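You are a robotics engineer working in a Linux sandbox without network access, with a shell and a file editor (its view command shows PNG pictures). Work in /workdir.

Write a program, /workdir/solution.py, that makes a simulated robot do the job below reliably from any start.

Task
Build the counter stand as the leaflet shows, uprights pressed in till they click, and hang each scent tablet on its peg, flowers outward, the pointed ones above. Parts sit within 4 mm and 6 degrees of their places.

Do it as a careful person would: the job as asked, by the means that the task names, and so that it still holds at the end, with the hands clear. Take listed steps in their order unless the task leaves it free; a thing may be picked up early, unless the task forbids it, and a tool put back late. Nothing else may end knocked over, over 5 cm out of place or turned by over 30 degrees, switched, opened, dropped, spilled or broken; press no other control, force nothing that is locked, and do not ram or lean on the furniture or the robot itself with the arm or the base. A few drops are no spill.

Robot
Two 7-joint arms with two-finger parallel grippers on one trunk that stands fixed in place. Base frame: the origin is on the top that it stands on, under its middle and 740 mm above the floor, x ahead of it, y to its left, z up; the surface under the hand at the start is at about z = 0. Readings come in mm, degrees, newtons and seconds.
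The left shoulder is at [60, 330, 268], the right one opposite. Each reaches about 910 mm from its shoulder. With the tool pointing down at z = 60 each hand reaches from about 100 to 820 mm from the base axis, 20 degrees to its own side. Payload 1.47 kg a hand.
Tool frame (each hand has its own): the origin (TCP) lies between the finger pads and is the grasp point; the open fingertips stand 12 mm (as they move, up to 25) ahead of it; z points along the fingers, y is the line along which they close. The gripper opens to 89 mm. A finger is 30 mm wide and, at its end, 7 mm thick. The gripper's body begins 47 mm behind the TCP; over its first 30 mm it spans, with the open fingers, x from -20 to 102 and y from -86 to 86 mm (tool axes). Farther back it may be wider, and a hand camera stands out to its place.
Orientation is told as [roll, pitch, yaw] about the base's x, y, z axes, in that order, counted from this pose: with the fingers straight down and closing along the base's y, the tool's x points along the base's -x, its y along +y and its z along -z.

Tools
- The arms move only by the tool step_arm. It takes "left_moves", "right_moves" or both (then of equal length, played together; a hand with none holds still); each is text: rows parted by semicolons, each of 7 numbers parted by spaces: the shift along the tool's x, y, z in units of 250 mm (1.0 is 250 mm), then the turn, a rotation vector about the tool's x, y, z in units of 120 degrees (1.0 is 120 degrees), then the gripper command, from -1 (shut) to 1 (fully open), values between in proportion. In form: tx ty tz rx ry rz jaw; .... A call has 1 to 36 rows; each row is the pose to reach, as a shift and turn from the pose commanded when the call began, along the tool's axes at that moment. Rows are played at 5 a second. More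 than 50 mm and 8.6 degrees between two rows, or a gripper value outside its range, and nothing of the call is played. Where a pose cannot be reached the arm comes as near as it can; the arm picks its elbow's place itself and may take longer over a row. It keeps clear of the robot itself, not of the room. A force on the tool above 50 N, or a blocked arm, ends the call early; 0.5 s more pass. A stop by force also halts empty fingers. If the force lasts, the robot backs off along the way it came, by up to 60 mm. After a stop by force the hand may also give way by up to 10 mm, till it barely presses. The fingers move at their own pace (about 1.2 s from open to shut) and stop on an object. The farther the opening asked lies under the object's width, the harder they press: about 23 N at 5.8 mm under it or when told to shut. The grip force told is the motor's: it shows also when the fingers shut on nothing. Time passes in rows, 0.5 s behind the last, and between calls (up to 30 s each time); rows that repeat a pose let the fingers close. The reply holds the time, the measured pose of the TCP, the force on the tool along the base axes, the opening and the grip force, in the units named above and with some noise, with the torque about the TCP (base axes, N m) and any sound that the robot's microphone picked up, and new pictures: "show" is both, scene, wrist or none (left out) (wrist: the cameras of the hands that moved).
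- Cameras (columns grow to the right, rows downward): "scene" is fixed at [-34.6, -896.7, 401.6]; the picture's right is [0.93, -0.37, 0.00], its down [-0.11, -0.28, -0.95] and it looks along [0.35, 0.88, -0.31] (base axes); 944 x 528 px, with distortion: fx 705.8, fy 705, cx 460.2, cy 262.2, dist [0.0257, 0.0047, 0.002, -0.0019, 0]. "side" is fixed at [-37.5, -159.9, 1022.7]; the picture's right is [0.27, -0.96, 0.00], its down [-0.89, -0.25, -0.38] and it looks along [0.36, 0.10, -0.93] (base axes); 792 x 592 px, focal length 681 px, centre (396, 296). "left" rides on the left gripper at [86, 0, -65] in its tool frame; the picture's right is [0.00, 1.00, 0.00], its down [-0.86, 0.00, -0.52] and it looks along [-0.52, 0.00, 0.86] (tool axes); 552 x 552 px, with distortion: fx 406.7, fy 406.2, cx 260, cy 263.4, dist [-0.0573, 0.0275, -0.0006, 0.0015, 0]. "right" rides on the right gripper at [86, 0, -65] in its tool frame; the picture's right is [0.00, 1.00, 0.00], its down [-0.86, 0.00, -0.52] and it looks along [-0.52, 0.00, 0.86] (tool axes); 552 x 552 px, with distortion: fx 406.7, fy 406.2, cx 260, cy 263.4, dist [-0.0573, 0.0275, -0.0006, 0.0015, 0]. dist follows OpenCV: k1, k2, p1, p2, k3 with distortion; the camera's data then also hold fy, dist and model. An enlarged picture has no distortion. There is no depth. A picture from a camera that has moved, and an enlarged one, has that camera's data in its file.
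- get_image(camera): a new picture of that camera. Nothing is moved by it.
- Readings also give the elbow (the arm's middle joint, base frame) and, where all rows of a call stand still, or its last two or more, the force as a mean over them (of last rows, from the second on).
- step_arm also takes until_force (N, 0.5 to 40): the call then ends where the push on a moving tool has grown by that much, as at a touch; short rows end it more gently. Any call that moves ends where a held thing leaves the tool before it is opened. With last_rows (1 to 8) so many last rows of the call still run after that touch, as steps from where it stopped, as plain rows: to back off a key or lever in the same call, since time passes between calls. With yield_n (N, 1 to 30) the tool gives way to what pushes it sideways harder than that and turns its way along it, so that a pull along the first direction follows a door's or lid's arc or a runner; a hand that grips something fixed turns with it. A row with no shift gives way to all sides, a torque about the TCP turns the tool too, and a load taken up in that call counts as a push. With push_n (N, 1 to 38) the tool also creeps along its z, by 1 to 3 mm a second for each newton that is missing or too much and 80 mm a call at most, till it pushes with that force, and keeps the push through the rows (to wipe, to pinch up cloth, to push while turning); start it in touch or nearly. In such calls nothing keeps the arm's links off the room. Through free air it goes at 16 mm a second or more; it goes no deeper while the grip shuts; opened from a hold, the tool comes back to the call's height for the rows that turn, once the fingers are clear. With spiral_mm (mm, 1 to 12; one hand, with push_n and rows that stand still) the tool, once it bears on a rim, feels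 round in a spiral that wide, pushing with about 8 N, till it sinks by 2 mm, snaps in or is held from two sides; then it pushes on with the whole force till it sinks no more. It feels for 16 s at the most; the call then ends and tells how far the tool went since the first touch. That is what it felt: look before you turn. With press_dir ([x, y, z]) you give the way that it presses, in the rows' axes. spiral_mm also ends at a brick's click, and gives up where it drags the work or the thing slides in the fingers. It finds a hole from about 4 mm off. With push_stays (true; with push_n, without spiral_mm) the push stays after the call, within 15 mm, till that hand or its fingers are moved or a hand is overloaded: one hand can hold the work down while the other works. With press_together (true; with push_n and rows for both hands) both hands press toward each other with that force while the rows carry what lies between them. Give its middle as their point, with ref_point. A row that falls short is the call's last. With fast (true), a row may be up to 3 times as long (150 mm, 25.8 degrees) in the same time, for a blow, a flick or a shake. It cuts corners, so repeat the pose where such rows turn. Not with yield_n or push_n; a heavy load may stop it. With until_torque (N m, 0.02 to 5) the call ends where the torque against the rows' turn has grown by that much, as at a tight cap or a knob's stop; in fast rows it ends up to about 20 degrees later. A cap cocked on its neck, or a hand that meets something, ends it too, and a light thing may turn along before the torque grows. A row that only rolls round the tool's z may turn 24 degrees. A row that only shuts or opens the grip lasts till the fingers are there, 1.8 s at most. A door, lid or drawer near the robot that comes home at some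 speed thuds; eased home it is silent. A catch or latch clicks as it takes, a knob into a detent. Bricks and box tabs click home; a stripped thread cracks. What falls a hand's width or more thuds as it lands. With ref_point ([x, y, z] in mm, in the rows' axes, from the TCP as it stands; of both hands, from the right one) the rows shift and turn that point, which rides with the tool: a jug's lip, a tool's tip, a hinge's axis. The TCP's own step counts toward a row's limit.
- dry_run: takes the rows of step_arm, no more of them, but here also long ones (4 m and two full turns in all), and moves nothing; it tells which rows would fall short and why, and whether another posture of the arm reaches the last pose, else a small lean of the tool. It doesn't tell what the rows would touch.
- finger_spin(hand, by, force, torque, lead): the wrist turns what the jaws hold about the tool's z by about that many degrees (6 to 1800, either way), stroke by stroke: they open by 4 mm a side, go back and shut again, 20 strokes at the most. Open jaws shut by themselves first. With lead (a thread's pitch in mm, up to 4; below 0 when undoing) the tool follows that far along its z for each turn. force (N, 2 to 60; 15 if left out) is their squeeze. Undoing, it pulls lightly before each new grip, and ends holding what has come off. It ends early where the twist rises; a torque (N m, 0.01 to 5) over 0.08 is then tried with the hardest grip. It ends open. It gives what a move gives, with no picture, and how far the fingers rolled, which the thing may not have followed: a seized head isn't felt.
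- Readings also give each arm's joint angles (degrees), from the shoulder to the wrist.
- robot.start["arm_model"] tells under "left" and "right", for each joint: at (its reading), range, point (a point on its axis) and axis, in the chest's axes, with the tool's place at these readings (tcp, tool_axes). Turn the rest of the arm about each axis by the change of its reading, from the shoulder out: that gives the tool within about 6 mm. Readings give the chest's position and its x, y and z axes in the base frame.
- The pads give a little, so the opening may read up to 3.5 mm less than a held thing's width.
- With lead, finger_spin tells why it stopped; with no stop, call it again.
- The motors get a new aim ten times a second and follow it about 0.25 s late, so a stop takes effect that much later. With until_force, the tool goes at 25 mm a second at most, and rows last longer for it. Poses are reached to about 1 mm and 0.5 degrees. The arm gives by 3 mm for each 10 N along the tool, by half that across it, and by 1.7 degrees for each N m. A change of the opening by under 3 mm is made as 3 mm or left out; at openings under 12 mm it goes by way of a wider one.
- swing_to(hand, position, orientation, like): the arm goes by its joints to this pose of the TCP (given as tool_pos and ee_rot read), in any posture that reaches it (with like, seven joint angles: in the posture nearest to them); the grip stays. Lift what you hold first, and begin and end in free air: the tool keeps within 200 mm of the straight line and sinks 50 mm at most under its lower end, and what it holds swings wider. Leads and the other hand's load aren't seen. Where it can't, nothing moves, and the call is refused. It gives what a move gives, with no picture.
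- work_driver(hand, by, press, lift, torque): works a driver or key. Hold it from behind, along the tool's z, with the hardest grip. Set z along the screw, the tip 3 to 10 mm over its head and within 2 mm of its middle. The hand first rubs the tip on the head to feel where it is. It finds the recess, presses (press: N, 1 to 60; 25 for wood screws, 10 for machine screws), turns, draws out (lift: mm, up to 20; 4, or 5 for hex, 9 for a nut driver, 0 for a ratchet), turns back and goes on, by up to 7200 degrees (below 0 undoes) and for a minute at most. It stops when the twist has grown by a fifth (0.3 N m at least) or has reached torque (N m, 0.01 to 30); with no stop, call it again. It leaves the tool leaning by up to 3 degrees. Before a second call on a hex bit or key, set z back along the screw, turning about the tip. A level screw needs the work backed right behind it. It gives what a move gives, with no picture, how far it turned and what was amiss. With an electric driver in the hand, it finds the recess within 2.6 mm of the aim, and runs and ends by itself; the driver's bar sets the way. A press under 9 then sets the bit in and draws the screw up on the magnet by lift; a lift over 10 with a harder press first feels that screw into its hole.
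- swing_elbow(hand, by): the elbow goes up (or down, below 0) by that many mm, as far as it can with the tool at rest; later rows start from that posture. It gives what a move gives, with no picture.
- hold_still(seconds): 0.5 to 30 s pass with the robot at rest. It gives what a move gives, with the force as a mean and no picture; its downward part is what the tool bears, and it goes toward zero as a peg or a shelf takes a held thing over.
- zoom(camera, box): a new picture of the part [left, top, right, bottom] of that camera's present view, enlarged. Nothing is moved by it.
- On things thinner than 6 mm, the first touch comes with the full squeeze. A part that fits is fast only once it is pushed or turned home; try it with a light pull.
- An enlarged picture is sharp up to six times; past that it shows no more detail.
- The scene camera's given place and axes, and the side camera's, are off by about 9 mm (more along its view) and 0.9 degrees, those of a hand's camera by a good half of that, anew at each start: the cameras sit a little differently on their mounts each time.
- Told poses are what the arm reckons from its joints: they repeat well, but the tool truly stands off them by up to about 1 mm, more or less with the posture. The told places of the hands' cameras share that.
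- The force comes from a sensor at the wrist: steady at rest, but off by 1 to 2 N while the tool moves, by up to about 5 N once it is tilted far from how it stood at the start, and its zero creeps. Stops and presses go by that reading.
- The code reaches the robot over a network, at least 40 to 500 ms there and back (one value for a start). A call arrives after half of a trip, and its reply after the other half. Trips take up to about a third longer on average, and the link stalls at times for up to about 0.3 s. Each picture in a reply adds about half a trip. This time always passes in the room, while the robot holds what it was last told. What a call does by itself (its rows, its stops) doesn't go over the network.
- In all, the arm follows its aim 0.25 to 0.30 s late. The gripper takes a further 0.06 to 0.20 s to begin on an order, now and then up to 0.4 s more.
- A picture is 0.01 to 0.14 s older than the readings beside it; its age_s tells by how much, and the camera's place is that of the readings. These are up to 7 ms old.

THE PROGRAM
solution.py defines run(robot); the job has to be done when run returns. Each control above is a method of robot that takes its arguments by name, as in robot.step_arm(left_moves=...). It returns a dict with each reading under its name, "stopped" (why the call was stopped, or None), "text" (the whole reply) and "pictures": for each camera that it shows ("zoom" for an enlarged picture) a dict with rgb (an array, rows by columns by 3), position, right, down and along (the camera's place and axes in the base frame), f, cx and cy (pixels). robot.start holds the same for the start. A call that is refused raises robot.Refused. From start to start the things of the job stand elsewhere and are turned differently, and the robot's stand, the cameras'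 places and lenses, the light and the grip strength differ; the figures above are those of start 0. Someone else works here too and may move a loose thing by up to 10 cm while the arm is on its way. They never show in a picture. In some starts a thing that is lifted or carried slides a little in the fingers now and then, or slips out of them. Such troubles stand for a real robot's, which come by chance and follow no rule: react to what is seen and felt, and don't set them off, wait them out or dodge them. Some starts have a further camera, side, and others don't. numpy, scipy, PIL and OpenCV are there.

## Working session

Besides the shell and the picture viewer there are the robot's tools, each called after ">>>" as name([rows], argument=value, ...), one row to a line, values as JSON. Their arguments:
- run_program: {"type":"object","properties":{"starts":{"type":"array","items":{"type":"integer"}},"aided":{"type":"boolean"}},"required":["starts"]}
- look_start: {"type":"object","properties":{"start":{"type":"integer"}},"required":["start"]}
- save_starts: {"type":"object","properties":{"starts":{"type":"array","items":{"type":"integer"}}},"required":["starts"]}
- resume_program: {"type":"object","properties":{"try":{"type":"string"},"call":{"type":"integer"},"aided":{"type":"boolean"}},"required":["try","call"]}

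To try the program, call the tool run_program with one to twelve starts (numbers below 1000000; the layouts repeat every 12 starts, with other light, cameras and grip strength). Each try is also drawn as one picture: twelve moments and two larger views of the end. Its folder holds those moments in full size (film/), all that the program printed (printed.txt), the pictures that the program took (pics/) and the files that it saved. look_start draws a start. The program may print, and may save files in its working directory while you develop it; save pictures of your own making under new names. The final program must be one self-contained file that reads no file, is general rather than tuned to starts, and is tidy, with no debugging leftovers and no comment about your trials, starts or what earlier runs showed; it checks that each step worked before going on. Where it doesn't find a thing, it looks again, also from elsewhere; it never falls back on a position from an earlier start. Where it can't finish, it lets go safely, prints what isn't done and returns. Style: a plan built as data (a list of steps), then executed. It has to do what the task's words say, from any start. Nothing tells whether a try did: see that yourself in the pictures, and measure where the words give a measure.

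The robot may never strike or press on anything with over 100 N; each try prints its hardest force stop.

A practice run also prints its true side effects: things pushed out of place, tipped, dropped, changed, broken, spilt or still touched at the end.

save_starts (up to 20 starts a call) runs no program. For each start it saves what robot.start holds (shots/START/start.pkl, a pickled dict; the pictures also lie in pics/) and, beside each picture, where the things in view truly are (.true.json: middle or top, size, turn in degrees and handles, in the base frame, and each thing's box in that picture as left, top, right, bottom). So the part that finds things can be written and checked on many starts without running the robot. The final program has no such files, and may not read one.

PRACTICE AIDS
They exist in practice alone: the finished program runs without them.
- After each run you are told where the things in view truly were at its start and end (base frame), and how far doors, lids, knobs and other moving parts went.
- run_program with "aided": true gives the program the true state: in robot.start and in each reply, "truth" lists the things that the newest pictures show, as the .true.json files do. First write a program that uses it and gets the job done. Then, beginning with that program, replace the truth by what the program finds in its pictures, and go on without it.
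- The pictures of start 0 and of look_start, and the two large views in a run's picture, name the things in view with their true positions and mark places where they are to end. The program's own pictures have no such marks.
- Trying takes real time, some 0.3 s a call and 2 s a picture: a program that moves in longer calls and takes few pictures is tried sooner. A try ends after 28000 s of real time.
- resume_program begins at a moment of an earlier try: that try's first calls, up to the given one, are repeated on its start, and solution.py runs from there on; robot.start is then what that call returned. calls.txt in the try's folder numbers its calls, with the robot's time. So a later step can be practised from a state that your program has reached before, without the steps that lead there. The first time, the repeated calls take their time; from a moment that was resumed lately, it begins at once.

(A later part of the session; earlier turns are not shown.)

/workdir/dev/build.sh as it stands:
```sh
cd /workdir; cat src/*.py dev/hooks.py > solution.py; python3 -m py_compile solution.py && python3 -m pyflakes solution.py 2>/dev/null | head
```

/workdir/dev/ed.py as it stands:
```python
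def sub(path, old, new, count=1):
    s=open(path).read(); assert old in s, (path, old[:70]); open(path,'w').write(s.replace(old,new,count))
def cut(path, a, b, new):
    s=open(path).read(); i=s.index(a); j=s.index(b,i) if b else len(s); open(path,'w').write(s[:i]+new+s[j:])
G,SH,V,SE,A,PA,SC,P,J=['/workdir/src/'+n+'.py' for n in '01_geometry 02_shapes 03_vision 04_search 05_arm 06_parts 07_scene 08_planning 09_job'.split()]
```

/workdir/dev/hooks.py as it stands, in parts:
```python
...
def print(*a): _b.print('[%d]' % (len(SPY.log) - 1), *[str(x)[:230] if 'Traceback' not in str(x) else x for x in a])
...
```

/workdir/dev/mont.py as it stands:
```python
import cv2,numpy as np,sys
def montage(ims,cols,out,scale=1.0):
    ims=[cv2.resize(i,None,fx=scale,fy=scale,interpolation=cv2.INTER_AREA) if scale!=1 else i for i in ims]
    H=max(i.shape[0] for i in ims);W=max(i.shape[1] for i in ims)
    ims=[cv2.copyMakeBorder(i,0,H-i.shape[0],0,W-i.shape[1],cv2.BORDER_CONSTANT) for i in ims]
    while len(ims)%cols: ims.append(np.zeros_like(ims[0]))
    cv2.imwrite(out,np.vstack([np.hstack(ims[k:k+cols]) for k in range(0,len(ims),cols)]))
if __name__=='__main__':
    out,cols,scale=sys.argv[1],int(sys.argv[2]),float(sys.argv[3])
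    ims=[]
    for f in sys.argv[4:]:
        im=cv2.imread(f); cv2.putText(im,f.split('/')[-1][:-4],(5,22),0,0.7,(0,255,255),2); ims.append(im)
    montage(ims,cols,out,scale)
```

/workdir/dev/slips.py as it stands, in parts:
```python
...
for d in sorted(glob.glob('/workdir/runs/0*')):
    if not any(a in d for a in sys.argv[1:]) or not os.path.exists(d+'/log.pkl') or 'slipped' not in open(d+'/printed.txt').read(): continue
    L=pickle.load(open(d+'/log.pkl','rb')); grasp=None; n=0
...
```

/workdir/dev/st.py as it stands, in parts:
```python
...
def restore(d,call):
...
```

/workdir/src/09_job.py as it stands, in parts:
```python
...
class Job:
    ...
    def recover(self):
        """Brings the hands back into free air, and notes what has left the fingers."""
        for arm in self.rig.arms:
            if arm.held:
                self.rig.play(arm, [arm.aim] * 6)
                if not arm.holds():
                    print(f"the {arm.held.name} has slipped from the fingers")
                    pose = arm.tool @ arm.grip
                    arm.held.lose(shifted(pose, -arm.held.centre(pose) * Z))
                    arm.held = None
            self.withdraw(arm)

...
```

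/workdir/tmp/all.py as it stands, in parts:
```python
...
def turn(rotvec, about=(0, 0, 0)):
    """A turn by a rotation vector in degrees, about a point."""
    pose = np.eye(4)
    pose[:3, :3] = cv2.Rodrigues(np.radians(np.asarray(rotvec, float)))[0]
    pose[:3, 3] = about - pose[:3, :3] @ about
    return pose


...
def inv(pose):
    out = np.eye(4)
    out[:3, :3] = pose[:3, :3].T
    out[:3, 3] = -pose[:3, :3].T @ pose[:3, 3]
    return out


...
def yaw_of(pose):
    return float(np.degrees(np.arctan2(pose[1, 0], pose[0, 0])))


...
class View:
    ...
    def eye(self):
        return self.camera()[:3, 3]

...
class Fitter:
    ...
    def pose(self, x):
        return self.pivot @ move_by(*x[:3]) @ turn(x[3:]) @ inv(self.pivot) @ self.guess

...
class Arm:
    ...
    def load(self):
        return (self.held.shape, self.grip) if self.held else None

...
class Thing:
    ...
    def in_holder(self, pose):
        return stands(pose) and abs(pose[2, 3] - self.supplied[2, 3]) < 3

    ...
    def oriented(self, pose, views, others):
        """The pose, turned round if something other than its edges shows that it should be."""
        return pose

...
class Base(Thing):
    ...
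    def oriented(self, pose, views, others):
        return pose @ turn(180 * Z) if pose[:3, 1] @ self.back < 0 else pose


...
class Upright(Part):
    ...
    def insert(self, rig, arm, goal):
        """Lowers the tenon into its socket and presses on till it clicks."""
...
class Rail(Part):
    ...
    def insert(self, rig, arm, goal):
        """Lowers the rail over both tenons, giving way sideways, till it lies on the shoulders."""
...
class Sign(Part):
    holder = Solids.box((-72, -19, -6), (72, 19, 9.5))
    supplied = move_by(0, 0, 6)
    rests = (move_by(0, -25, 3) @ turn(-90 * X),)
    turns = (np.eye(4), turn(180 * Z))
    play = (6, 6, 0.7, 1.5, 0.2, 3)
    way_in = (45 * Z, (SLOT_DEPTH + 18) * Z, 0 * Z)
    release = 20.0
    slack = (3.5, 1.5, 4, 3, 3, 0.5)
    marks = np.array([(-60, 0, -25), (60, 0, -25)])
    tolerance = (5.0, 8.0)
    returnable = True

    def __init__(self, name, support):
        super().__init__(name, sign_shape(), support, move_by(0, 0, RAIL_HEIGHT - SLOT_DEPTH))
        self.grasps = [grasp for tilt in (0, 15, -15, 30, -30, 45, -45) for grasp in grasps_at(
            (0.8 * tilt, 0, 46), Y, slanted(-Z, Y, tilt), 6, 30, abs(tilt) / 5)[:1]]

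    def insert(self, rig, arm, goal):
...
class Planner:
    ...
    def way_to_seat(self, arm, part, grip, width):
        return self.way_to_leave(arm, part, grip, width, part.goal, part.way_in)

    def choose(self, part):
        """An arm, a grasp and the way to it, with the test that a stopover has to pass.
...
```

```bash
cd /workdir; cat src/02_shapes.py | sed -n 1,200p; cat dev/t75.py
```

```text
# ---------------------------------------------------------------- what the parts look like

BASE_TOP = 24.0
SOCKET_X = 138.0                          # the uprights stand this far from the middle
ROW_Y = {"lower": -12.0, "upper": 42.0}   # the rails' lines on the base
RAIL_Z = {"lower": 102.0, "upper": 186.0}  # the uprights' shoulders, which carry the rails
RAIL_WIDTH, RAIL_HEIGHT = 18.0, 22.0
PEG_XS = (-92.25, -30.75, 30.75, 92.25)
PEG_Z, PEG_TIP = 8.5, 35.0                # above the rail's foot, ahead of its middle
FOOT_TENON, TOP_TENON = 16.0, 20.0
TABLET_WIDTH, TABLET_HEIGHT, EYELET_Z = 42.0, 62.0, 49.0
HANG_AHEAD, HANG_DROP = 18.0, 3.0         # a hanging tablet's eyelet: ahead of the rail, under the peg
SIGN_HEIGHT, SLOT_DEPTH = 50.0, 9.0
SAMPLE_STEP = 1.5


def circle(radius, x=0.0, y=0.0, start=0.0, end=360.0, count=24):
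    a = np.radians(np.linspace(start, end, count, endpoint=end - start < 360))
    return np.column_stack([x + radius * np.cos(a), y + radius * np.sin(a)])


def oblong(length, width, corner=0.0):
    signs = ((1, 1), (-1, 1), (-1, -1), (1, -1))
    return np.vstack([circle(corner, sx * (length / 2 - corner), sy * (width / 2 - corner),
                             90 * k, 90 * k + 90, 4 if corner else 1)
                      for k, (sx, sy) in enumerate(signs)])


class Shape:
    """Points on a part's edges, each with its tangent and the normals of the two faces there."""
    SHARP, SMOOTH, MARK = range(3)

    def __init__(self, solids, colour, centre):
        self.solids, self.colour, self.centre = Solids.join(solids), colour, np.array(centre, float)
        self.vectors = np.zeros((0, 4, 3))
        self.kinds = np.zeros(0, int)
        self.tinted = np.zeros(0, bool)

    def balls(self):
        return self.solids.balls()

    def line(self, pose, a, b, first, second, kind, tinted=True):
        a, b = np.asarray(a, float), np.asarray(b, float)
        count = max(1, round(norm(b - a) / SAMPLE_STEP))
        rows = np.empty((count, 4, 3))
        rows[:, 0] = carry(pose, a + np.outer((np.arange(count) + 0.5) / count, b - a))
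        rows[:, 1:] = unit([b - a, first, second]) @ pose[:3, :3].T
        self.vectors = np.concatenate([self.vectors, rows])
        self.kinds = np.append(self.kinds, np.full(count, kind))
        self.tinted = np.append(self.tinted, np.full(count, tinted))

    def prism(self, outline, low, high, pose=np.eye(4), top_only=False):
        after = np.roll(outline, -1, 0)
        sides = unit(np.cross(np.c_[after - outline, np.zeros(len(outline))], Z))
        for a, b, side, before in zip(outline, after, sides, np.roll(sides, 1, 0)):
            self.line(pose, (*a, high), (*b, high), Z, side, self.SHARP)
            if not top_only:
                self.line(pose, (*a, low), (*b, low), -Z, side, self.SHARP)
                kind = self.SHARP if angle_between(side, before) > 32 else self.SMOOTH
                self.line(pose, (*a, low), (*a, high), before, side, kind)
        return self

    def opening(self, outline, z, pose=np.eye(4)):
        """The rim of a hole or mark in a face that looks along the pose's z."""
        for a, b in zip(outline, np.roll(outline, -1, 0)):
            self.line(pose, (*a, z), (*b, z), Z, np.cross(Z, (*(b - a), 0)), self.MARK)
        return self

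    def lathe(self, profile, pose=np.eye(4), tinted=True, facets=24):
        """A turned part; the profile lists radius and height from the foot up."""
        def out(k, normal):
            a = 2 * np.pi * k / facets
            return np.array([normal[0] * np.cos(a), normal[0] * np.sin(a), normal[1]])
        profile = np.array(profile, float)
        normals = [unit((b[1] - a[1], a[0] - b[0])) for a, b in zip(profile, profile[1:])]
        for k, (i, normal) in itertools.product(range(facets), enumerate(normals)):
            if normal[0] > 0.1:
                self.line(pose, out(k, profile[i]), out(k, profile[i + 1]),
                          out(k - 0.5, normal), out(k + 0.5, normal), self.SMOOTH, tinted)
            below = normals[i - 1]
            if i and below[0] * normal[1] - below[1] * normal[0] > 0:
                kind = self.SHARP if below @ normal < 0.5 else self.SMOOTH
                self.line(pose, out(k, profile[i]), out(k + 1, profile[i]),
                          out(k + 0.5, below), out(k + 0.5, normal), kind, tinted)
        return self


FACING_FRONT = turn(90 * X)   # an outline's y becomes z, and its face looks along -y


def slab_shape(length, width, height, corner, colour, top_only=False):
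    solid = Solids.box((-length / 2, -width / 2, 0), (length / 2, width / 2, height))
    shape = Shape([solid], colour, (0, 0, height / 2))
    return shape.prism(oblong(length, width, corner), 0, height, top_only=top_only)


def base_shape():
    shape = slab_shape(310, 120, BASE_TOP, 5, "white", top_only=True)
    for x, y in itertools.product((-SOCKET_X, SOCKET_X), ROW_Y.values()):
        shape.opening(circle(5.6, x, y), BASE_TOP)
    return shape


@functools.cache
def upright_shape(length):
    neck = length - TOP_TENON
    solids = [Solids.rod((0, 0, 5), (0, 0, 20), 5), Solids.rod((0, 0, 22), (0, 0, neck - 6), 8),
              Solids.rod((0, 0, neck - 4), (0, 0, length - 4), 4)]
    return Shape(solids, "brown", (0, 0, length / 2)).lathe(
        [(0, 0), (3.5, 0), (5, 2), (5, FOOT_TENON), (8, FOOT_TENON), (8, neck), (4, neck),
         (4, length - 4), (2, length), (0, length)])


@functools.cache
def rail_shape(slotted):
    shape = slab_shape(300, RAIL_WIDTH, RAIL_HEIGHT, 2, "brown" if slotted else "wood")
    for x in (-SOCKET_X, SOCKET_X):
        shape.opening(circle(4.5, x), RAIL_HEIGHT).opening(circle(4.5, x), 0, turn(180 * X))
    for x in PEG_XS:
        shape.lathe([(2.5, 9), (2.5, 29.3), (3.4, 31), (3.3, 32.6), (1.7, PEG_TIP - 0.3), (0, PEG_TIP)],
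                    move_by(x, 0, PEG_Z) @ FACING_FRONT, tinted=False, facets=16)
        peg = Solids.rod((x, -9, PEG_Z), (x, 3 - PEG_TIP, PEG_Z), 3)
        shape.solids = Solids.join([shape.solids, peg])
    return shape.opening(oblong(123.2, 8.6), RAIL_HEIGHT) if slotted else shape


@functools.cache
def tablet_shape(pointed, colour):
    top = ([(21, 39), (3, 62), (-3, 62), (-21, 39)] if pointed
           else circle(21, 0, 41, 0, 180, 13))
    shoulder = 10 if pointed else 16
    solids = [Solids.box((-21, -5, 0), (21, 5, 41 if pointed else 47)),
              Solids.box((-shoulder, -5, 39), (shoulder, 5, 53 if pointed else 55)),
              Solids.box((-5, -5, 50), (5, 5, 61))]
    shape = Shape(solids, colour, (0, 0, TABLET_HEIGHT / 2))
    shape.prism(np.vstack([[(-21, 0), (21, 0)], top]), -5, 5, FACING_FRONT)
    shape.opening(circle(7.5, 0, EYELET_Z), 5.2, FACING_FRONT)
    shape.opening(circle(5.5, 0, EYELET_Z), 5.2, FACING_FRONT)
    return shape.opening(circle(5.5, 0, EYELET_Z), 5, turn(180 * Z) @ FACING_FRONT)


def sign_shape():
    return slab_shape(120, 6, SIGN_HEIGHT, 0, "forest")


def leaflet_shape():
    lean = move_by(0, 0, 4) @ turn(-30 * X)
    board = Solids.box((-210, 0, 0), (210, 30, 300)).at(lean)
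    shape = Shape([board], "white", carry(lean, 150 * Z))
    return shape.prism(oblong(420, 300) + (0, 150), -2, 0, lean @ FACING_FRONT, top_only=True)


# ---------------------------------------------------------------- the hand

CAMERA_MOUNT = frame((86, 0, -65), Y, (-0.5175, 0, 0.8557))
FULL_OPENING = 88.7


def fingertip(width):
    """How far the fingertips stand ahead of the TCP at this opening."""
    return np.sqrt(55 ** 2 - (width / 2 - 9) ** 2) - 29.7


def finger_solids(width):
    tip, solids = fingertip(width), []
    for side in (-1, 1):
        y = side * width / 2
        knuckle, elbow = (0, y + side * 10, tip - 43), (0, y + side * 43, tip - 69 - width / 9)
        solids += [Solids.box((-15.5, y, tip - 14), (15.5, y + side * 7, tip)),
                   Solids.box((-15.5, y, tip - 42), (15.5, y + side * 13.5, tip - 11)),
                   Solids.rod(knuckle + 7 * X, knuckle - 7 * X, 7.5),
                   Solids.rod(knuckle, elbow, 8), Solids.rod(elbow, (0, side * 48, -72 - width / 6), 8)]
        solids += [Solids.rod(knuckle + x * X, (x, side * 20, -60), 7) for x in (-7, 7)]
    return Solids.join(solids)


def fingertips_shape():
    """The outline of the fully open fingertips as the hand's camera sees it, in the tool's axes."""
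    shape = Shape([], "white", (0, 0, 0))
    for side in (-1, 1):
        pad, back = 44.4 * side, 51.7 * side
        for a, b, seen, unseen in (((-12, pad, 9.9), (10, pad, 9.9), -side * Y, Z),
                                   ((-14.7, pad, -6), (-14.7, pad, 7), -side * Y, -X),
                                   ((15, 46 * side, 9.5), (15, 50.5 * side, 9.5), X, Z),
                                   ((15, back, -4), (15, back, 8.5), X, side * Y)):
            shape.line(np.eye(4), a, b, seen, unseen, Shape.SHARP, tinted=False)
    return shape


HAND_BODY = Solids.join([
    Solids.box((-23, -53, -75), (29, 53, -47), 9), Solids.box((-30, -53, -115), (33, 53, -62), 16),
    Solids.box((-36, -50, -155), (36, 50, -100), 24), Solids.rod((0, 0, -150), (0, 0, -255), 39),
    Solids.box((-59, -22, -120), (-33, 22, -81), 7),
    Solids.rod((40, 0, -120), (85, 0, -93), 7), Solids.box((74, -15, -100), (112, 15, -64), 10)])
# along-peg offsets of the tablets: when let go, and after
from lib import *
rows=[]
for d in sorted(glob.glob('runs/02[0345]_*')):
    L=pickle.load(open(d+'/log.pkl','rb')); rec=pickle.load(open(d+'/rec.pkl','rb'))
    for i,(n,kw,r) in enumerate(L):
        if kw.get('until_force')!=2 or i+3 not in rec: continue
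        j=max(k for k in rec if k<i); q=rec[j]; h=q['arm']; T=L[j][2]['truth']; p0=np.array(L[j][2][h+'_tool_pos']); p1=np.array(r[h+'_tool_pos'])
        up='pointed' in q['held']; peg=(('purple','green','pink','yellow') if up else ('pink','yellow','blue','green')).index(q['held'].split()[0])
        t=min((t for t in T if 'tablet' in t['name']),key=lambda t:norm(np.array(t['centre'])-p0))
        T2=L[i+3][2]['truth']; t2=min((t for t in T2 if 'tablet' in t['name']),key=lambda t:norm(np.array(t['centre'])-p1))
        B=[t for t in T2 if 'base' in t['name']]
        if not B: continue
        base=placed(*B[0]['centre'][:2],0,yaw_of(q['things']['base'][0]))
        want=np.array((PEG_XS[peg],(42 if up else -12)-18,(186 if up else 102)+8.5-3-49+31))
        c=carry(inv(base),np.array(t['centre'])+p1-p0)-want; c2=carry(inv(base),t2['centre'])-want
        tool=tool_pose(p1,r[h+'_ee_rot']); a=(inv(base)@tool)[:3,2]
        rows.append((int(d[5:8]),int(d[-3:]),i,up,peg,h=='left',*c,*c2,np.degrees(np.arctan2(a[1],-a[2])),bool(r['stopped'])))
R=np.array(rows,float); pickle.dump(R,open('tmp/t75.pkl','wb'))
for b in np.unique(R[:,0]):
  for up in (0,1):
    s=R[(R[:,0]==b)&(R[:,3]==up)]
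    print(b,'up',up,len(s),'held dy %.2f+-%.2f dz %.2f | after dy %.2f+-%.2f | change %.2f+-%.2f'%(s[:,7].mean(),s[:,7].std(),s[:,8].mean(),s[:,10].mean(),s[:,10].std(),(s[:,10]-s[:,7]).mean(),(s[:,10]-s[:,7]).std()))
np.set_printoptions(precision=1); print(R[np.abs(R[:,10])>2.6])
```

```bash
cd /workdir; export OMP_NUM_THREADS=1; ls -t tmp | head -80 | tr '\n' ' '; echo; ls pics | head; ls runs | head -30 | tr '\n' ' '; ls tmp | grep -i leaf; sed -i "s/02\[0345\]_/02[458]_/" dev/t75.py; python3 dev/t75.py
```

```text
a.png o1.txt o2.txt all.py r3.pkl r4.pkl src_1720 r2.pkl r1.pkl m1.txt m2.txt mc_a.txt t75.pkl mc_b.txt mc_t2.txt mc_t.txt e8.py x.py o3.txt e7.py src_1050 noway_125_582.pkl noway_125_581.pkl noway_125_580.pkl noway_125_579.pkl noway_125_493.pkl noway_125_492.pkl noway_125_491.pkl noway_125_457.pkl noway_125_456.pkl noway_125_455.pkl e6.py e5.py e4.py e3.py calibs.pkl e2.py e1.py src_0910 faces.pkl lenses.pkl rep114.txt fing.pkl surveys.pkl rep108.txt exp2.py exp3.py coll.pkl exp1.py o2 o1 leaflets.pkl fl.pkl errors.pkl b.png colours.pkl lens0.pkl corr003.pkl scene2.png scene1.png scene0.png side2.png side1.png side0.png 
002_start0 003_start0 004_start0 005_start0 007_start1 007_start2 008_start15 009_start12 009_start13 009_start14 009_start16 009_start17 009_start18 009_start19 009_start20 009_start21 009_start22 009_start23 010_start3 010_start8 011_start100 011_start101 011_start102 011_start103 011_start104 011_start105 011_start106 011_start107 011_start96 011_start97 leaflets.pkl
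24.0 up 0 32 held dy -0.47+-0.69 dz -0.04 | after dy 0.10+-0.71 | change 0.57+-0.53
24.0 up 1 33 held dy 0.64+-0.91 dz 0.85 | after dy 0.96+-0.92 | change 0.32+-0.57
25.0 up 0 28 held dy -0.18+-0.84 dz 0.44 | after dy -0.16+-0.94 | change 0.01+-0.51
25.0 up 1 32 held dy -0.38+-1.77 dz 0.91 | after dy -0.17+-1.93 | change 0.21+-0.84
28.0 up 0 32 held dy -0.22+-0.62 dz 0.58 | after dy -0.03+-0.91 | change 0.19+-0.62
28.0 up 1 32 held dy 0.33+-0.59 dz 0.93 | after dy 0.58+-0.80 | change 0.25+-0.49
[[ 24.  146.  447.    1.    3.    0.    1.2   1.8   1.3   1.7   2.9  -0.5   7.3   0. ]
 [ 24.  148.  302.    1.    0.    1.   -0.7   1.7   3.   -1.2   3.7   0.5   4.7   1. ]
 [ 25.  152.  328.    1.    2.    1.   -0.4  -5.2   2.1   0.9  -4.6  -0.5  14.9   0. ]
 [ 25.  152.  349.    1.    2.    1.    0.8  -5.9   1.3   1.   -5.6  -0.5  15.1   0. ]
 [ 25.  152.  370.    1.    2.    1.   -0.5  -3.5   1.5   0.8  -3.6  -0.5  14.8   0. ]
 [ 25.  157.  368.    1.    3.    1.   -0.2   0.1   0.9   0.2  -3.4  -0.5  14.8   0. ]
 [ 25.  159.  333.    1.    2.    1.   -0.7   2.4   2.   -0.4   3.3   0.5  13.5   0. ]]
```

```bash
cd /workdir; ls runs/00[2-5]*/pics | grep -i zoom | head -20; ls runs/00[2-5]* | head -50 | tr '\n' ' '; ls dev | tr '\n' ' '
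```

```text
003_zoom.json
003_zoom.png
004_zoom.json
004_zoom.png
005_zoom.json
005_zoom.png
006_zoom.json
006_zoom.png
008_zoom.json
008_zoom.png
012_zoom.json
012_zoom.png
015_zoom.json
015_zoom.png
017_zoom.json
017_zoom.png
020_zoom.json
020_zoom.png
036_zoom.json
036_zoom.png
runs/002_start0: calls.txt film film.png pics printed.txt solution.py  runs/003_start0: calls.txt film film.png log.pkl pics printed.txt solution.py  runs/004_start0: calls.txt film film.png log.pkl pics printed.txt solution.py  runs/005_start0: calls.txt film film.png pics printed.txt solution.py build.sh cal.py cal0.py calls.py cam0.py ed.py hooks.py kin0.py lib.py mc.py mc2.py mc3.py mc4.py meas0.py meas1.py meas2.py mini.py mont.py oldstates.py poses.py replay.py resume.py slips.py st.py survey0.py t1.py t10.py t11.py t12.py t13.py t14.py t15.py t16.py t17.py t17b.py t18.py t19.py t2.py t20.py t21.py t22.py t23.py t24.py t25.py t26.py t27.py t28.py t29.py t3.py t30.py t31.py t32.py t33.py t4.py t40.py t41.py t42.py t43.py t44.py t45.py t46.py t47.py t48.py t49.py t5.py t50.py t51.py t52.py t53.py t54.py t55.py t56.py t57.py t58.py t59.py t6.py t60.py t61.py t62.py t63.py t64.py t65.py t66.py t67.py t68.py t7.py t70.py t71.py t72.py t73.py t74.py t75.py t8.py t80.py t81.py t82.py t83.py t84.py t85.py t86.py t87.py t88.py t89.py t9.py t90.py t91.py t92.py times.py tr.py 
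```

```bash
cd /workdir; python3 - <<'E'
import glob,cv2,numpy as np
f=sorted(glob.glob('runs/00[2-5]*/pics/*zoom.png'))
print(f)
ims=[cv2.resize(cv2.imread(x),(320,320)) for x in f][:16]
while len(ims)%4: ims.append(ims[0]*0)
cv2.imwrite('tmp/a.png',np.vstack([np.hstack(ims[i:i+4]) for i in range(0,len(ims),4)]))
E
```

```text
['runs/002_start0/pics/003_zoom.png', 'runs/002_start0/pics/004_zoom.png', 'runs/002_start0/pics/005_zoom.png', 'runs/002_start0/pics/006_zoom.png', 'runs/002_start0/pics/008_zoom.png', 'runs/003_start0/pics/012_zoom.png', 'runs/003_start0/pics/015_zoom.png', 'runs/003_start0/pics/017_zoom.png', 'runs/003_start0/pics/020_zoom.png', 'runs/003_start0/pics/036_zoom.png', 'runs/003_start0/pics/037_zoom.png', 'runs/003_start0/pics/041_zoom.png', 'runs/003_start0/pics/042_zoom.png', 'runs/003_start0/pics/045_zoom.png', 'runs/003_start0/pics/050_zoom.png', 'runs/003_start0/pics/051_zoom.png', 'runs/004_start0/pics/016_zoom.png', 'runs/004_start0/pics/020_zoom.png', 'runs/004_start0/pics/032_zoom.png', 'runs/005_start0/pics/120_zoom.png']
```

View /workdir/tmp/a.png

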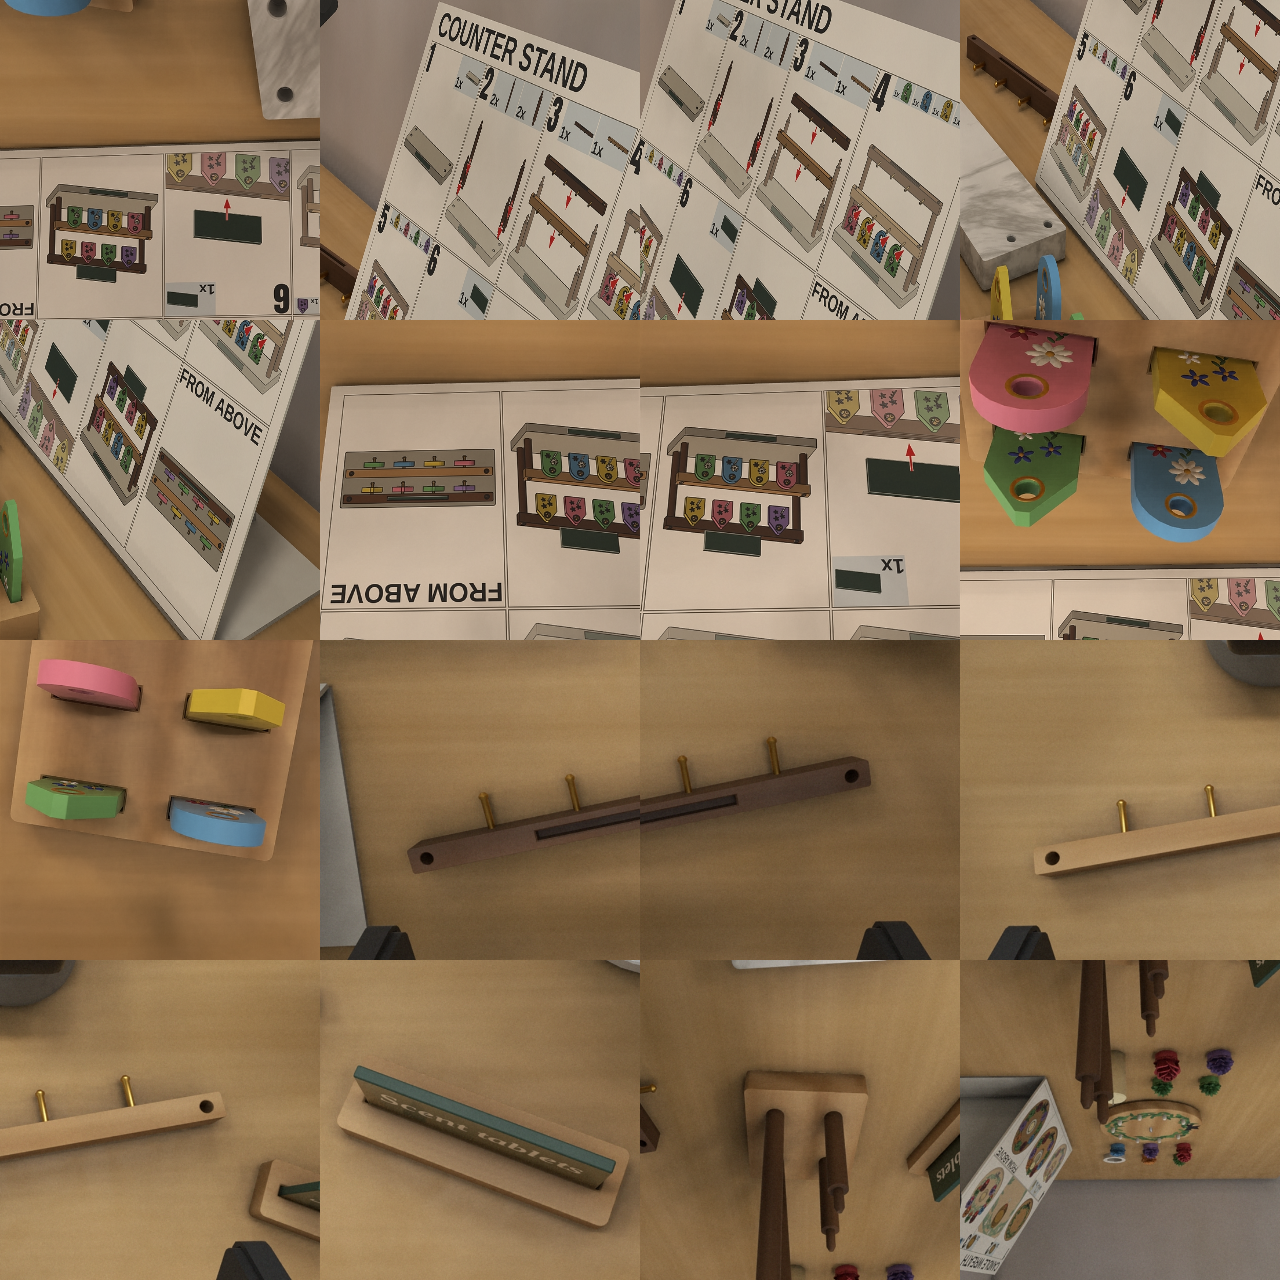

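```bash
cd /workdir; python3 - <<'E'
import glob,cv2,numpy as np
im=cv2.imread('runs/003_start0/pics/012_zoom.png'); print(im.shape)
s=im.shape[0]/320
src=np.float32([(23.5,131),(172.5,129),(175,184.5),(20.5,188)])*s
dst=np.float32([(40,40),(40+1240,40),(40+1240,40+480),(40,40+480)])
cv2.imwrite('tmp/a.png',cv2.warpPerspective(im,cv2.getPerspectiveTransform(src,dst),(1320,560),flags=cv2.INTER_CUBIC))
E
```

```text
(552, 552, 3)
```

View /workdir/tmp/a.png

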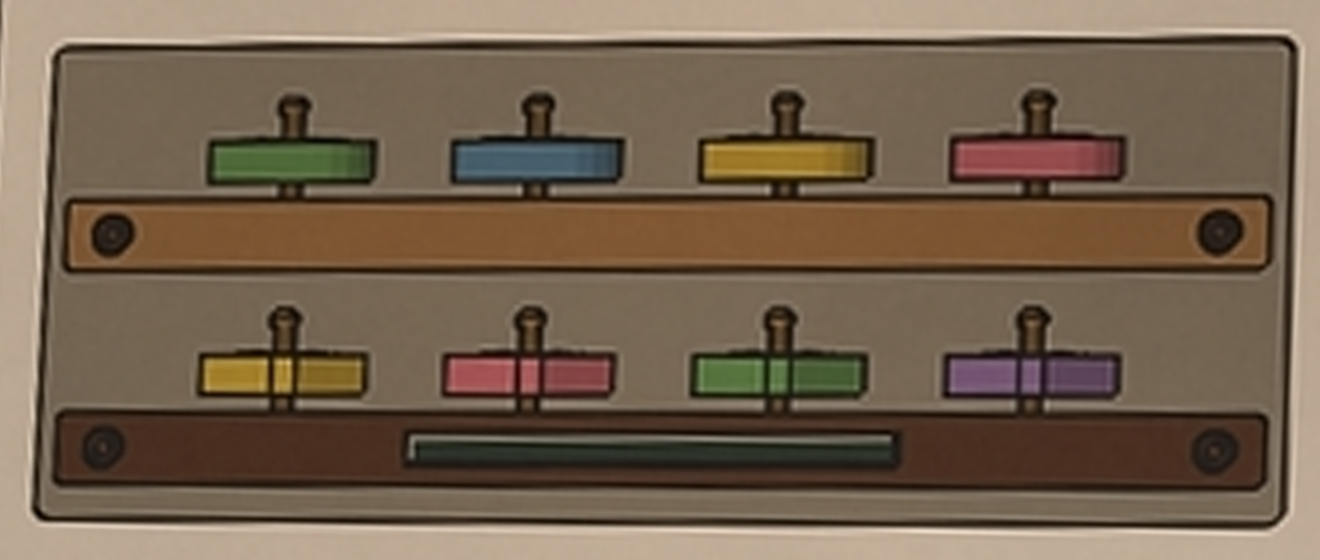

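```bash
cd /workdir; export OMP_NUM_THREADS=1; cat dev/st.py; cat dev/lib.py; cp -r src tmp/src_1830; cat > dev/t93.py <<'E'
from st import *
import time
for d in ['028_start%d'%k for k in range(160,168)]+['024_start%d'%k for k in range(144,148)]:
    sts=pickle.load(open(f'/workdir/runs/{d}/states.pkl','rb'))
    k=min(k for k,v in sts.items() if v['step']=='mount the header sign')
    job,S=restore(d,k); p=S.parts[-1]; p.pose=p.oriented(p.pose,[],None); t=time.time()
    arm,g,way,_=job.planner.choose(p); w=job.planner.way_to_seat(arm,p,inv(g.tool),g.width)
    print(d,int(d[-3:])%12,arm.name,'cost %.1f %.1f %.1f'%(g.cost,way.cost,w.cost if w else 99),'yaws %.0f %.0f'%(yaw_of(way.part_pose),yaw_of(w.part_pose)),'cam',(w.poses[2][:3,0]).round(1),'%.0fs'%(time.time()-t),flush=True)
E
python3 dev/t93.py 2>&1 | tail -14
```

```text
"""dev: a Job restored from a saved state"""
from lib import *
class R: pass
def restore(d,call):
    d=glob.glob(f'/workdir/runs/{d}*')[0]; st=pickle.load(open(d+'/states.pkl','rb'))[call]; L=pickle.load(open(d+'/log.pkl','rb'))
    rb=R(); rb.start={**L[0][2],**{k:v for k,v in L[call][2].items() if k!='arm_model'}}; job=Job(rb); S=job.scene; S.by=by={t.name:t for t in S.things}
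    S.surveyed,S.base.back=st['surveyed'],st['back']
    for n,v in st['things'].items(): vars(by[n]).update(v,stand=Solids(*v['stand']))
    for a in job.rig.arms:
        v=dict(st['arms'][a.name]); vars(a.lens).update(v.pop('lens')); vars(a).update(v,held=by.get(v['held']))
    return job,S
"""dev: loads the sources as one module"""
import glob,pickle,json,sys,time,os
exec(compile(''.join(open(f).read() for f in sorted(glob.glob('/workdir/src/*.py'))),'/workdir/tmp/all.py','exec'))
open('/workdir/tmp/all.py','w').write(''.join(open(f).read() for f in sorted(glob.glob('/workdir/src/*.py'))))
sys.path.insert(0,'/workdir/dev')
from mont import montage
np.set_printoptions(suppress=True,precision=2,linewidth=200)
def view_of(pic,lens,width=88.7):
    told=frame(pic['position'],pic['right'],pic['along'])
    return View(pic,lens,width)
def load_view(path,lens,width=88.7):
    pic=json.load(open(path+'.json')); pic['rgb']=cv2.imread(path+'.png')[...,::-1]
    return view_of(pic,lens,width)
def overlay(view,fits,scale=2,crop=False):
    im=cv2.resize(view.smooth.astype(np.uint8)[...,::-1],None,fx=scale,fy=scale,interpolation=cv2.INTER_CUBIC); P=[]
    for f in fits:
        for e,off,clear in f.matches:
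            if e.view is not view: continue
            for p,o,c in zip(e.pixels,off,clear):
                q=((p+.5)*scale-.5); P.append(q)
                cv2.circle(im,tuple((q*8).astype(int)),8,(0,255,0) if abs(o)<.8 and c>.5 else (0,255,255) if abs(o)<1.6 and c>.5 else (0,0,255),-1,cv2.LINE_AA,3)
    if crop and P:
        lo=np.maximum(np.min(P,0)-25,0).astype(int); hi=(np.max(P,0)+25).astype(int); im=im[lo[1]:hi[1],lo[0]:hi[0]]
    return im
def desc(p): return '%s yaw %.2f tilt %.2f'%(p[:3,3],yaw_of(p),angle_between(p[:3,2],Z))
def load_run(d):
    L=pickle.load(open(glob.glob(f'/workdir/runs/{d}*/log.pkl')[0],'rb'))
    for n,kw,r in L:
        if isinstance(r,dict):
            for p in r['pictures'].values(): p['rgb']=cv2.imdecode(p['rgb'],1)
    return L
def load_survey(d):
    L=load_run(d); tags,truth=pickle.load(open(glob.glob(f'/workdir/runs/{d}*/tags.pkl')[0],'rb'))
    lens={h:Lens() for h in HANDS}; V=[]
    for i,tag in tags:
        (h,p),=L[i][2]['pictures'].items(); v=View(p,lens[h],88.7); v.tag,v.hand=tag,h; V.append(v)
    return V,lens,truth
def bgr(v): return v.smooth.astype(np.uint8)[...,::-1].copy()
SURVEYS=sorted(d.split('/')[-1] for d in glob.glob('/workdir/runs/00[89]_*'))
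def truth_things(truth):
    """name -> list of poses (foot frames)"""
    out={}
    for t in truth:
        n=t['name']; p=placed(*t['centre'][:2],t['foot_top_z'][0],t['yaw'])
        if 'rail' in n: p=p@move_by(0,13,0)
        if not any(norm(p[:3,3]-q[:3,3])<5 for q in out.get(n,[])): out.setdefault(n,[]).append(p)
    return out
RACK=[('yellow',0),('purple',1),('pink',1),('green',0),('yellow',1),('pink',0),('blue',0),('green',1)]
def true_parts(truth):
    T=truth_things(truth); out=[]
    tabs=T['arched scent tablet']+T['pointed scent tablet']; R=inv(tabs[0])
    tabs.sort(key=lambda p:(round((R@p)[1,3]/53),(R@p)[0,3]))
    out+=[(f'{c} {"pointed" if k else "arched"}',tablet_shape(k,c),p) for (c,k),p in zip(RACK,tabs)]
    out+=[('base',base_shape(),T['marble stand base'][0]),('sign',sign_shape(),T['header sign'][0]),('plain',rail_shape(False),T['plain peg rail'][0]),('slotted',rail_shape(True),T['slotted peg rail'][0])]
    out+=[(n,upright_shape(l),p) for n,l in(('short',114),('tall',198)) for p in T[n+' upright']]
    return out
LENSES=pickle.load(open('/workdir/tmp/lenses.pkl','rb'))
def looks(d,ks=None):
    """(call, record, view, scene, truth) for each recorded look"""
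    d=glob.glob(f'/workdir/runs/{d}*')[0]; L=pickle.load(open(d+'/log.pkl','rb')); rec=pickle.load(open(d+'/rec.pkl','rb'))
    for k,r in rec.items():
        if ks is not None and k not in ks: continue
        p=L[k][2]['pictures'][r['arm']]; lens=Lens(); lens.error,lens.table=LENSES.get((d.split('/')[-1],r['arm']),r['error']),r['table']
        S=Scene(); B=[Arm(h,L[0][2]).trunk(np.array(L[k][2][h+'_joint angles'])).grown(-22) for h in HANDS]
        if r['held'] and r['caller']=='views_of': B.append(next(t for t in S.things if t.name==r['held']).shape.solids.at(r['tool']@r['grip']))
        v=View(dict(p,rgb=cv2.imdecode(p['rgb'],1)),lens,r['tool'],r['width'],Solids.join(B)); S.surveyed=r['surveyed']
        for t in S.things: t.pose,t.placed=r['things'][t.name]
        S.by={t.name:t for t in S.things}
        yield k,r,v,S,L[k][2].get('truth',[])
028_start160 4 right cost 0.0 -9.3 -9.7 yaws -113 80 cam [-0.2 -1.   0. ] 2s
028_start161 5 left cost 0.0 -8.3 -11.2 yaws 94 96 cam [ 0.1 -1.   0. ] 1s
028_start162 6 right cost 0.0 -10.4 -10.7 yaws -79 -83 cam [-0.1  1.   0. ] 1s
028_start163 7 right cost 0.0 -10.3 -10.7 yaws -96 -86 cam [-0.1  1.   0. ] 2s
028_start164 8 left cost 0.0 -10.8 -11.2 yaws 98 86 cam [-0.1 -1.   0. ] 1s
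028_start165 9 left cost 0.0 -9.1 -11.2 yaws 77 88 cam [-0. -1. -0.] 2s
028_start166 10 left cost 0.0 -10.0 -11.2 yaws 103 90 cam [-0. -1.  0.] 1s
028_start167 11 left cost 3.0 -6.0 -10.6 yaws -117 91 cam [ 0.  -1.  -0.3] 1s
024_start144 0 right cost 0.0 -9.3 -9.7 yaws -112 93 cam [ 0. -1.  0.] 2s
024_start145 1 right cost 3.0 -8.5 -9.3 yaws 122 -113 cam [ 0.4  0.9 -0.3] 1s
024_start146 2 right cost 0.0 -10.2 -10.7 yaws -103 -86 cam [-0.1  1.  -0. ] 2s
024_start147 3 left cost 0.0 -7.5 -11.2 yaws 93 84 cam [-0.1 -1.   0. ] 2s
```

```bash
cd /workdir; export OMP_NUM_THREADS=1; python3 - <<'E'
import sys; sys.path.insert(0,'dev')
from ed import *
sub(PA,"""    turns = (np.eye(4), turn(180 * Z))
    play = (6, 6, 0.7, 1.5, 0.2, 3)""","""    play = (6, 6, 0.7, 1.5, 0.2, 3)""")
sub(PA,"""6, 30, abs(tilt) / 5)[:1]]
""","""6, 30, abs(tilt) / 5)]

    def oriented(self, pose, views, others):
        \"\"\"Both faces read the same; the one that the holder turns to the robot counts as the front.\"\"\"
        return pose @ turn(180 * Z) if self.in_holder(pose) and pose[0, 1] < 0 else pose
""")
E
python3 dev/t93.py 2>&1 | tail -14
```

```text
028_start160 4 right cost 0.0 -9.3 -9.7 yaws -113 -100 cam [0.2 1.  0. ] 2s
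028_start161 5 left cost 0.0 -8.3 -11.2 yaws -86 -84 cam [ 0.1 -1.   0. ] 2s
028_start162 6 right cost 0.0 -10.4 -10.7 yaws -79 -83 cam [-0.1  1.   0. ] 2s
028_start163 7 right cost 0.0 -10.3 -10.7 yaws -96 -86 cam [-0.1  1.   0. ] 3s
028_start164 8 left cost 0.0 -10.8 -11.2 yaws -82 -94 cam [-0.1 -1.   0. ] 1s
028_start165 9 left cost 0.0 -9.1 -11.2 yaws -103 -92 cam [-0. -1. -0.] 3s
028_start166 10 left cost 0.0 -10.0 -11.2 yaws -77 -90 cam [-0. -1.  0.] 1s
028_start167 11 left cost 3.0 -6.2 -10.3 yaws -117 -89 cam [ 0.  -1.   0.3] 1s
024_start144 0 right cost 0.0 -9.3 -9.7 yaws -112 -87 cam [-0.  1.  0.] 2s
024_start145 1 right cost 3.0 -8.5 -6.8 yaws -58 -113 cam [-0.4 -0.9 -0.3] 1s
024_start146 2 right cost 0.0 -10.2 -10.7 yaws -103 -86 cam [-0.1  1.  -0. ] 2s
024_start147 3 left cost 0.0 -7.5 -11.2 yaws -87 -96 cam [-0.1 -1.   0. ] 3s
```

```bash
cd /workdir; export OMP_NUM_THREADS=1; sh dev/build.sh; cat dev/slips.py | head -30; grep -H "slipped" runs/0[12]*/printed.txt | sed 's/runs\///; s/\/printed.txt//; s/has slipped from the fingers//' | tr '\n' ';'
```

```text
from lib import *
for d in sorted(glob.glob('/workdir/runs/0*')):
    if not any(a in d for a in sys.argv[1:]) or not os.path.exists(d+'/log.pkl') or 'slipped' not in open(d+'/printed.txt').read(): continue
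    L=pickle.load(open(d+'/log.pkl','rb')); grasp=None; n=0
    for i,(name,kw,r) in enumerate(L):
        if not i or isinstance(r,str): continue
        h=kw.get('hand') or ('left' if 'left_moves' in kw else 'right')
        if kw.get('until_force')==25: grasp=(i,L[i-1][2]['time_s'],np.array(L[i-1][2][h+'_tool_pos'])); n+=1
        if 'held thing left' in (r['stopped'] or ''):
            p=np.array(r[h+'_tool_pos']); print(d[14:],i,'grasp no',n,'call +%d'%(i-grasp[0]),'%.1fs'%(r['time_s']-grasp[1]),'from',grasp[2].round(),'at',p.round(),name,r.get('heard'))
            word=[l for l in open(d+'/printed.txt') if l.startswith('[%d]'%(i+1)) and 'slipped' in l]; word=word[0].split(' has')[0].split()[-2:] if word else []
            for j in range(i+1,min(i+9,len(L))):
                T=[t for t in (L[j][2].get('truth') or []) if word and all(w in t['name'] for w in word)] if isinstance(L[j][2],dict) else []
                if T: print('     ',j,[(t['centre'],t['yaw'],t['foot_top_z']) for t in sorted(T,key=lambda t:norm((np.array(t['centre'])-p)[:2]))[:2]]); break
011_start96:[153] the plain rail ;016_start114:[869] the pink arched tablet ;016_start114:[983] the yellow arched tablet ;017_start122:[85] the right tall upright ;017_start122:[185] the slotted rail ;017_start124:[146] the plain rail ;017_start124:[163] the plain rail ;017_start125:[435] the yellow pointed tablet ;017_start125:[479] the yellow pointed tablet ;020_start135:[339] the yellow pointed tablet ;023_start136:[336] the yellow pointed tablet ;023_start137:[212] the pink arched tablet ;023_start142:[313] the purple pointed tablet ;023_start143:[304] the green pointed tablet ;024_start151:[278] the green arched tablet ;025_start158:[167] the slotted rail ;025_start158:[210] the pink arched tablet ;025_start158:[378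] the blue arched tablet ;027_start153:[20] the header sign ;
```

```bash
cd /workdir; export OMP_NUM_THREADS=1; python3 dev/slips.py 011 016 017 020 023 024 025 027 2>&1 | cut -c1-210; ls -d runs/0[12]*_start* | wc -l
```

```text
011_start96 152 grasp no 5 call +1 4.7s from [157. -10.  30.] at [157.  -9. 173.] step_arm thud
      153 [([144.0, -8.0, 11.0], -81.0, [0.0, 22.0])]
016_start114 868 grasp no 7 call +2 10.4s from [ 283. -450.   48.] at [481. -63. 201.] swing_to thud
      869 [([504.0, -92.0, 5.0], -139.0, [0.0, 10.0]), ([341.0, -388.0, 37.0], -97.0, [6.0, 68.0])]
016_start114 982 grasp no 8 call +98 217.7s from [ 192. -371.   46.] at [ 155. -207.  223.] swing_to thud
      983 [([167.0, -269.0, 21.0], 110.0, [-1.0, 42.0]), ([227.0, -444.0, 37.0], -96.0, [6.0, 68.0])]
017_start122 84 grasp no 2 call +2 6.5s from [437. 181. 163.] at [449. -37. 337.] swing_to thud, thud
      85 [([495.0, -145.0, 8.0], -171.0, [-1.0, 18.0]), ([393.0, 117.0, 107.0], -117.0, [8.0, 206.0])]
017_start122 184 grasp no 7 call +1 4.0s from [526. 196.  30.] at [526. 196. 152.] step_arm None
      185 [([542.0, 192.0, 11.0], 80.0, [0.0, 22.0])]
017_start124 145 grasp no 5 call +2 4.8s from [269. -26.  29.] at [269. -26. 174.] swing_to thud
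      146 [([254.0, -23.0, 11.0], -91.0, [0.0, 22.0])]
017_start124 162 grasp no 6 call +0 2.3s from [268. -23.  30.] at [268. -22.  65.] step_arm None
      163 [([254.0, -22.0, 11.0], -91.0, [0.0, 22.0])]
017_start125 434 grasp no 19 call +1 3.9s from [ 271. -276.   48.] at [ 272. -276.  192.] step_arm None
      435 [([245.0, -300.0, 23.0], -82.0, [18.0, 28.0]), ([397.0, -33.0, 173.0], -84.0, [142.0, 205.0])]
017_start125 478 grasp no 21 call +3 9.4s from [545. 178.  52.] at [510.  92. 193.] step_arm None
      479 [([512.0, 25.0, 22.0], 91.0, [-14.0, 57.0]), ([383.0, 90.0, 173.0], -84.0, [142.0, 205.0])]
020_start135 338 grasp no 14 call +1 3.6s from [ 353. -284.   48.] at [ 354. -283.  192.] step_arm None
      339 [([330.0, -262.0, 23.0], -99.0, [18.0, 28.0]), ([437.0, -50.0, 174.0], -96.0, [142.0, 205.0])]
023_start136 335 grasp no 14 call +1 4.4s from [ 352. -264.   48.] at [ 352. -264.  192.] step_arm None
      336 [([324.0, -240.0, 23.0], -102.0, [18.0, 28.0]), ([405.0, -66.0, 173.0], -100.0, [142.0, 205.0])]
023_start137 211 grasp no 8 call +0 2.2s from [199. 150.  41.] at [199. 149.  75.] step_arm None
      212 [([250.0, 154.0, 5.0], -84.0, [0.0, 10.0]), ([174.0, -283.0, 37.0], -85.0, [6.0, 68.0])]
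023_start142 312 grasp no 13 call +1 4.1s from [231. 270.  41.] at [230. 270. 141.] step_arm None
      313 [([221.0, 265.0, 5.0], -99.0, [0.0, 10.0]), ([254.0, -152.0, 37.0], -78.0, [6.0, 68.0])]
023_start143 303 grasp no 12 call +1 3.3s from [ 297. -204.   47.] at [ 298. -202.  136.] step_arm None
      304 [([309.0, -206.0, 42.0], -93.0, [6.0, 78.0]), ([260.0, -133.0, 37.0], -94.0, [6.0, 68.0])]
024_start151 277 grasp no 11 call +2 8.2s from [ 395. -389.   47.] at [ 338. -166.  208.] swing_to thud
      278 [([344.0, -185.0, 31.0], -170.0, [0.0, 62.0]), ([344.0, -51.0, 89.0], -87.0, [58.0, 121.0])]
025_start158 166 grasp no 6 call +1 3.4s from [527. 195.  30.] at [526. 195. 152.] step_arm None
      167 [([581.0, 185.0, 11.0], 80.0, [0.0, 22.0])]
025_start158 209 grasp no 8 call +2 5.4s from [ 363. -341.   47.] at [ 370. -323.  204.] swing_to thud
      210 [([388.0, -316.0, 23.0], -63.0, [18.0, 28.0]), ([320.0, -349.0, 37.0], -80.0, [6.0, 68.0])]
025_start158 377 grasp no 12 call +2 5.5s from [323. 354.  41.] at [374. 202. 260.] swing_to thud
      378 [([356.0, 304.0, 21.0], -117.0, [0.0, 42.0]), ([328.0, 5.0, 90.0], -86.0, [58.0, 121.0])]
027_start153 19 grasp no 1 call +11 19.9s from [290. 237.  52.] at [397.  22. 361.] swing_to thud
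      20 [([67.0, 77.0, 25.0], -5.0, [0.0, 50.0])]
78
```

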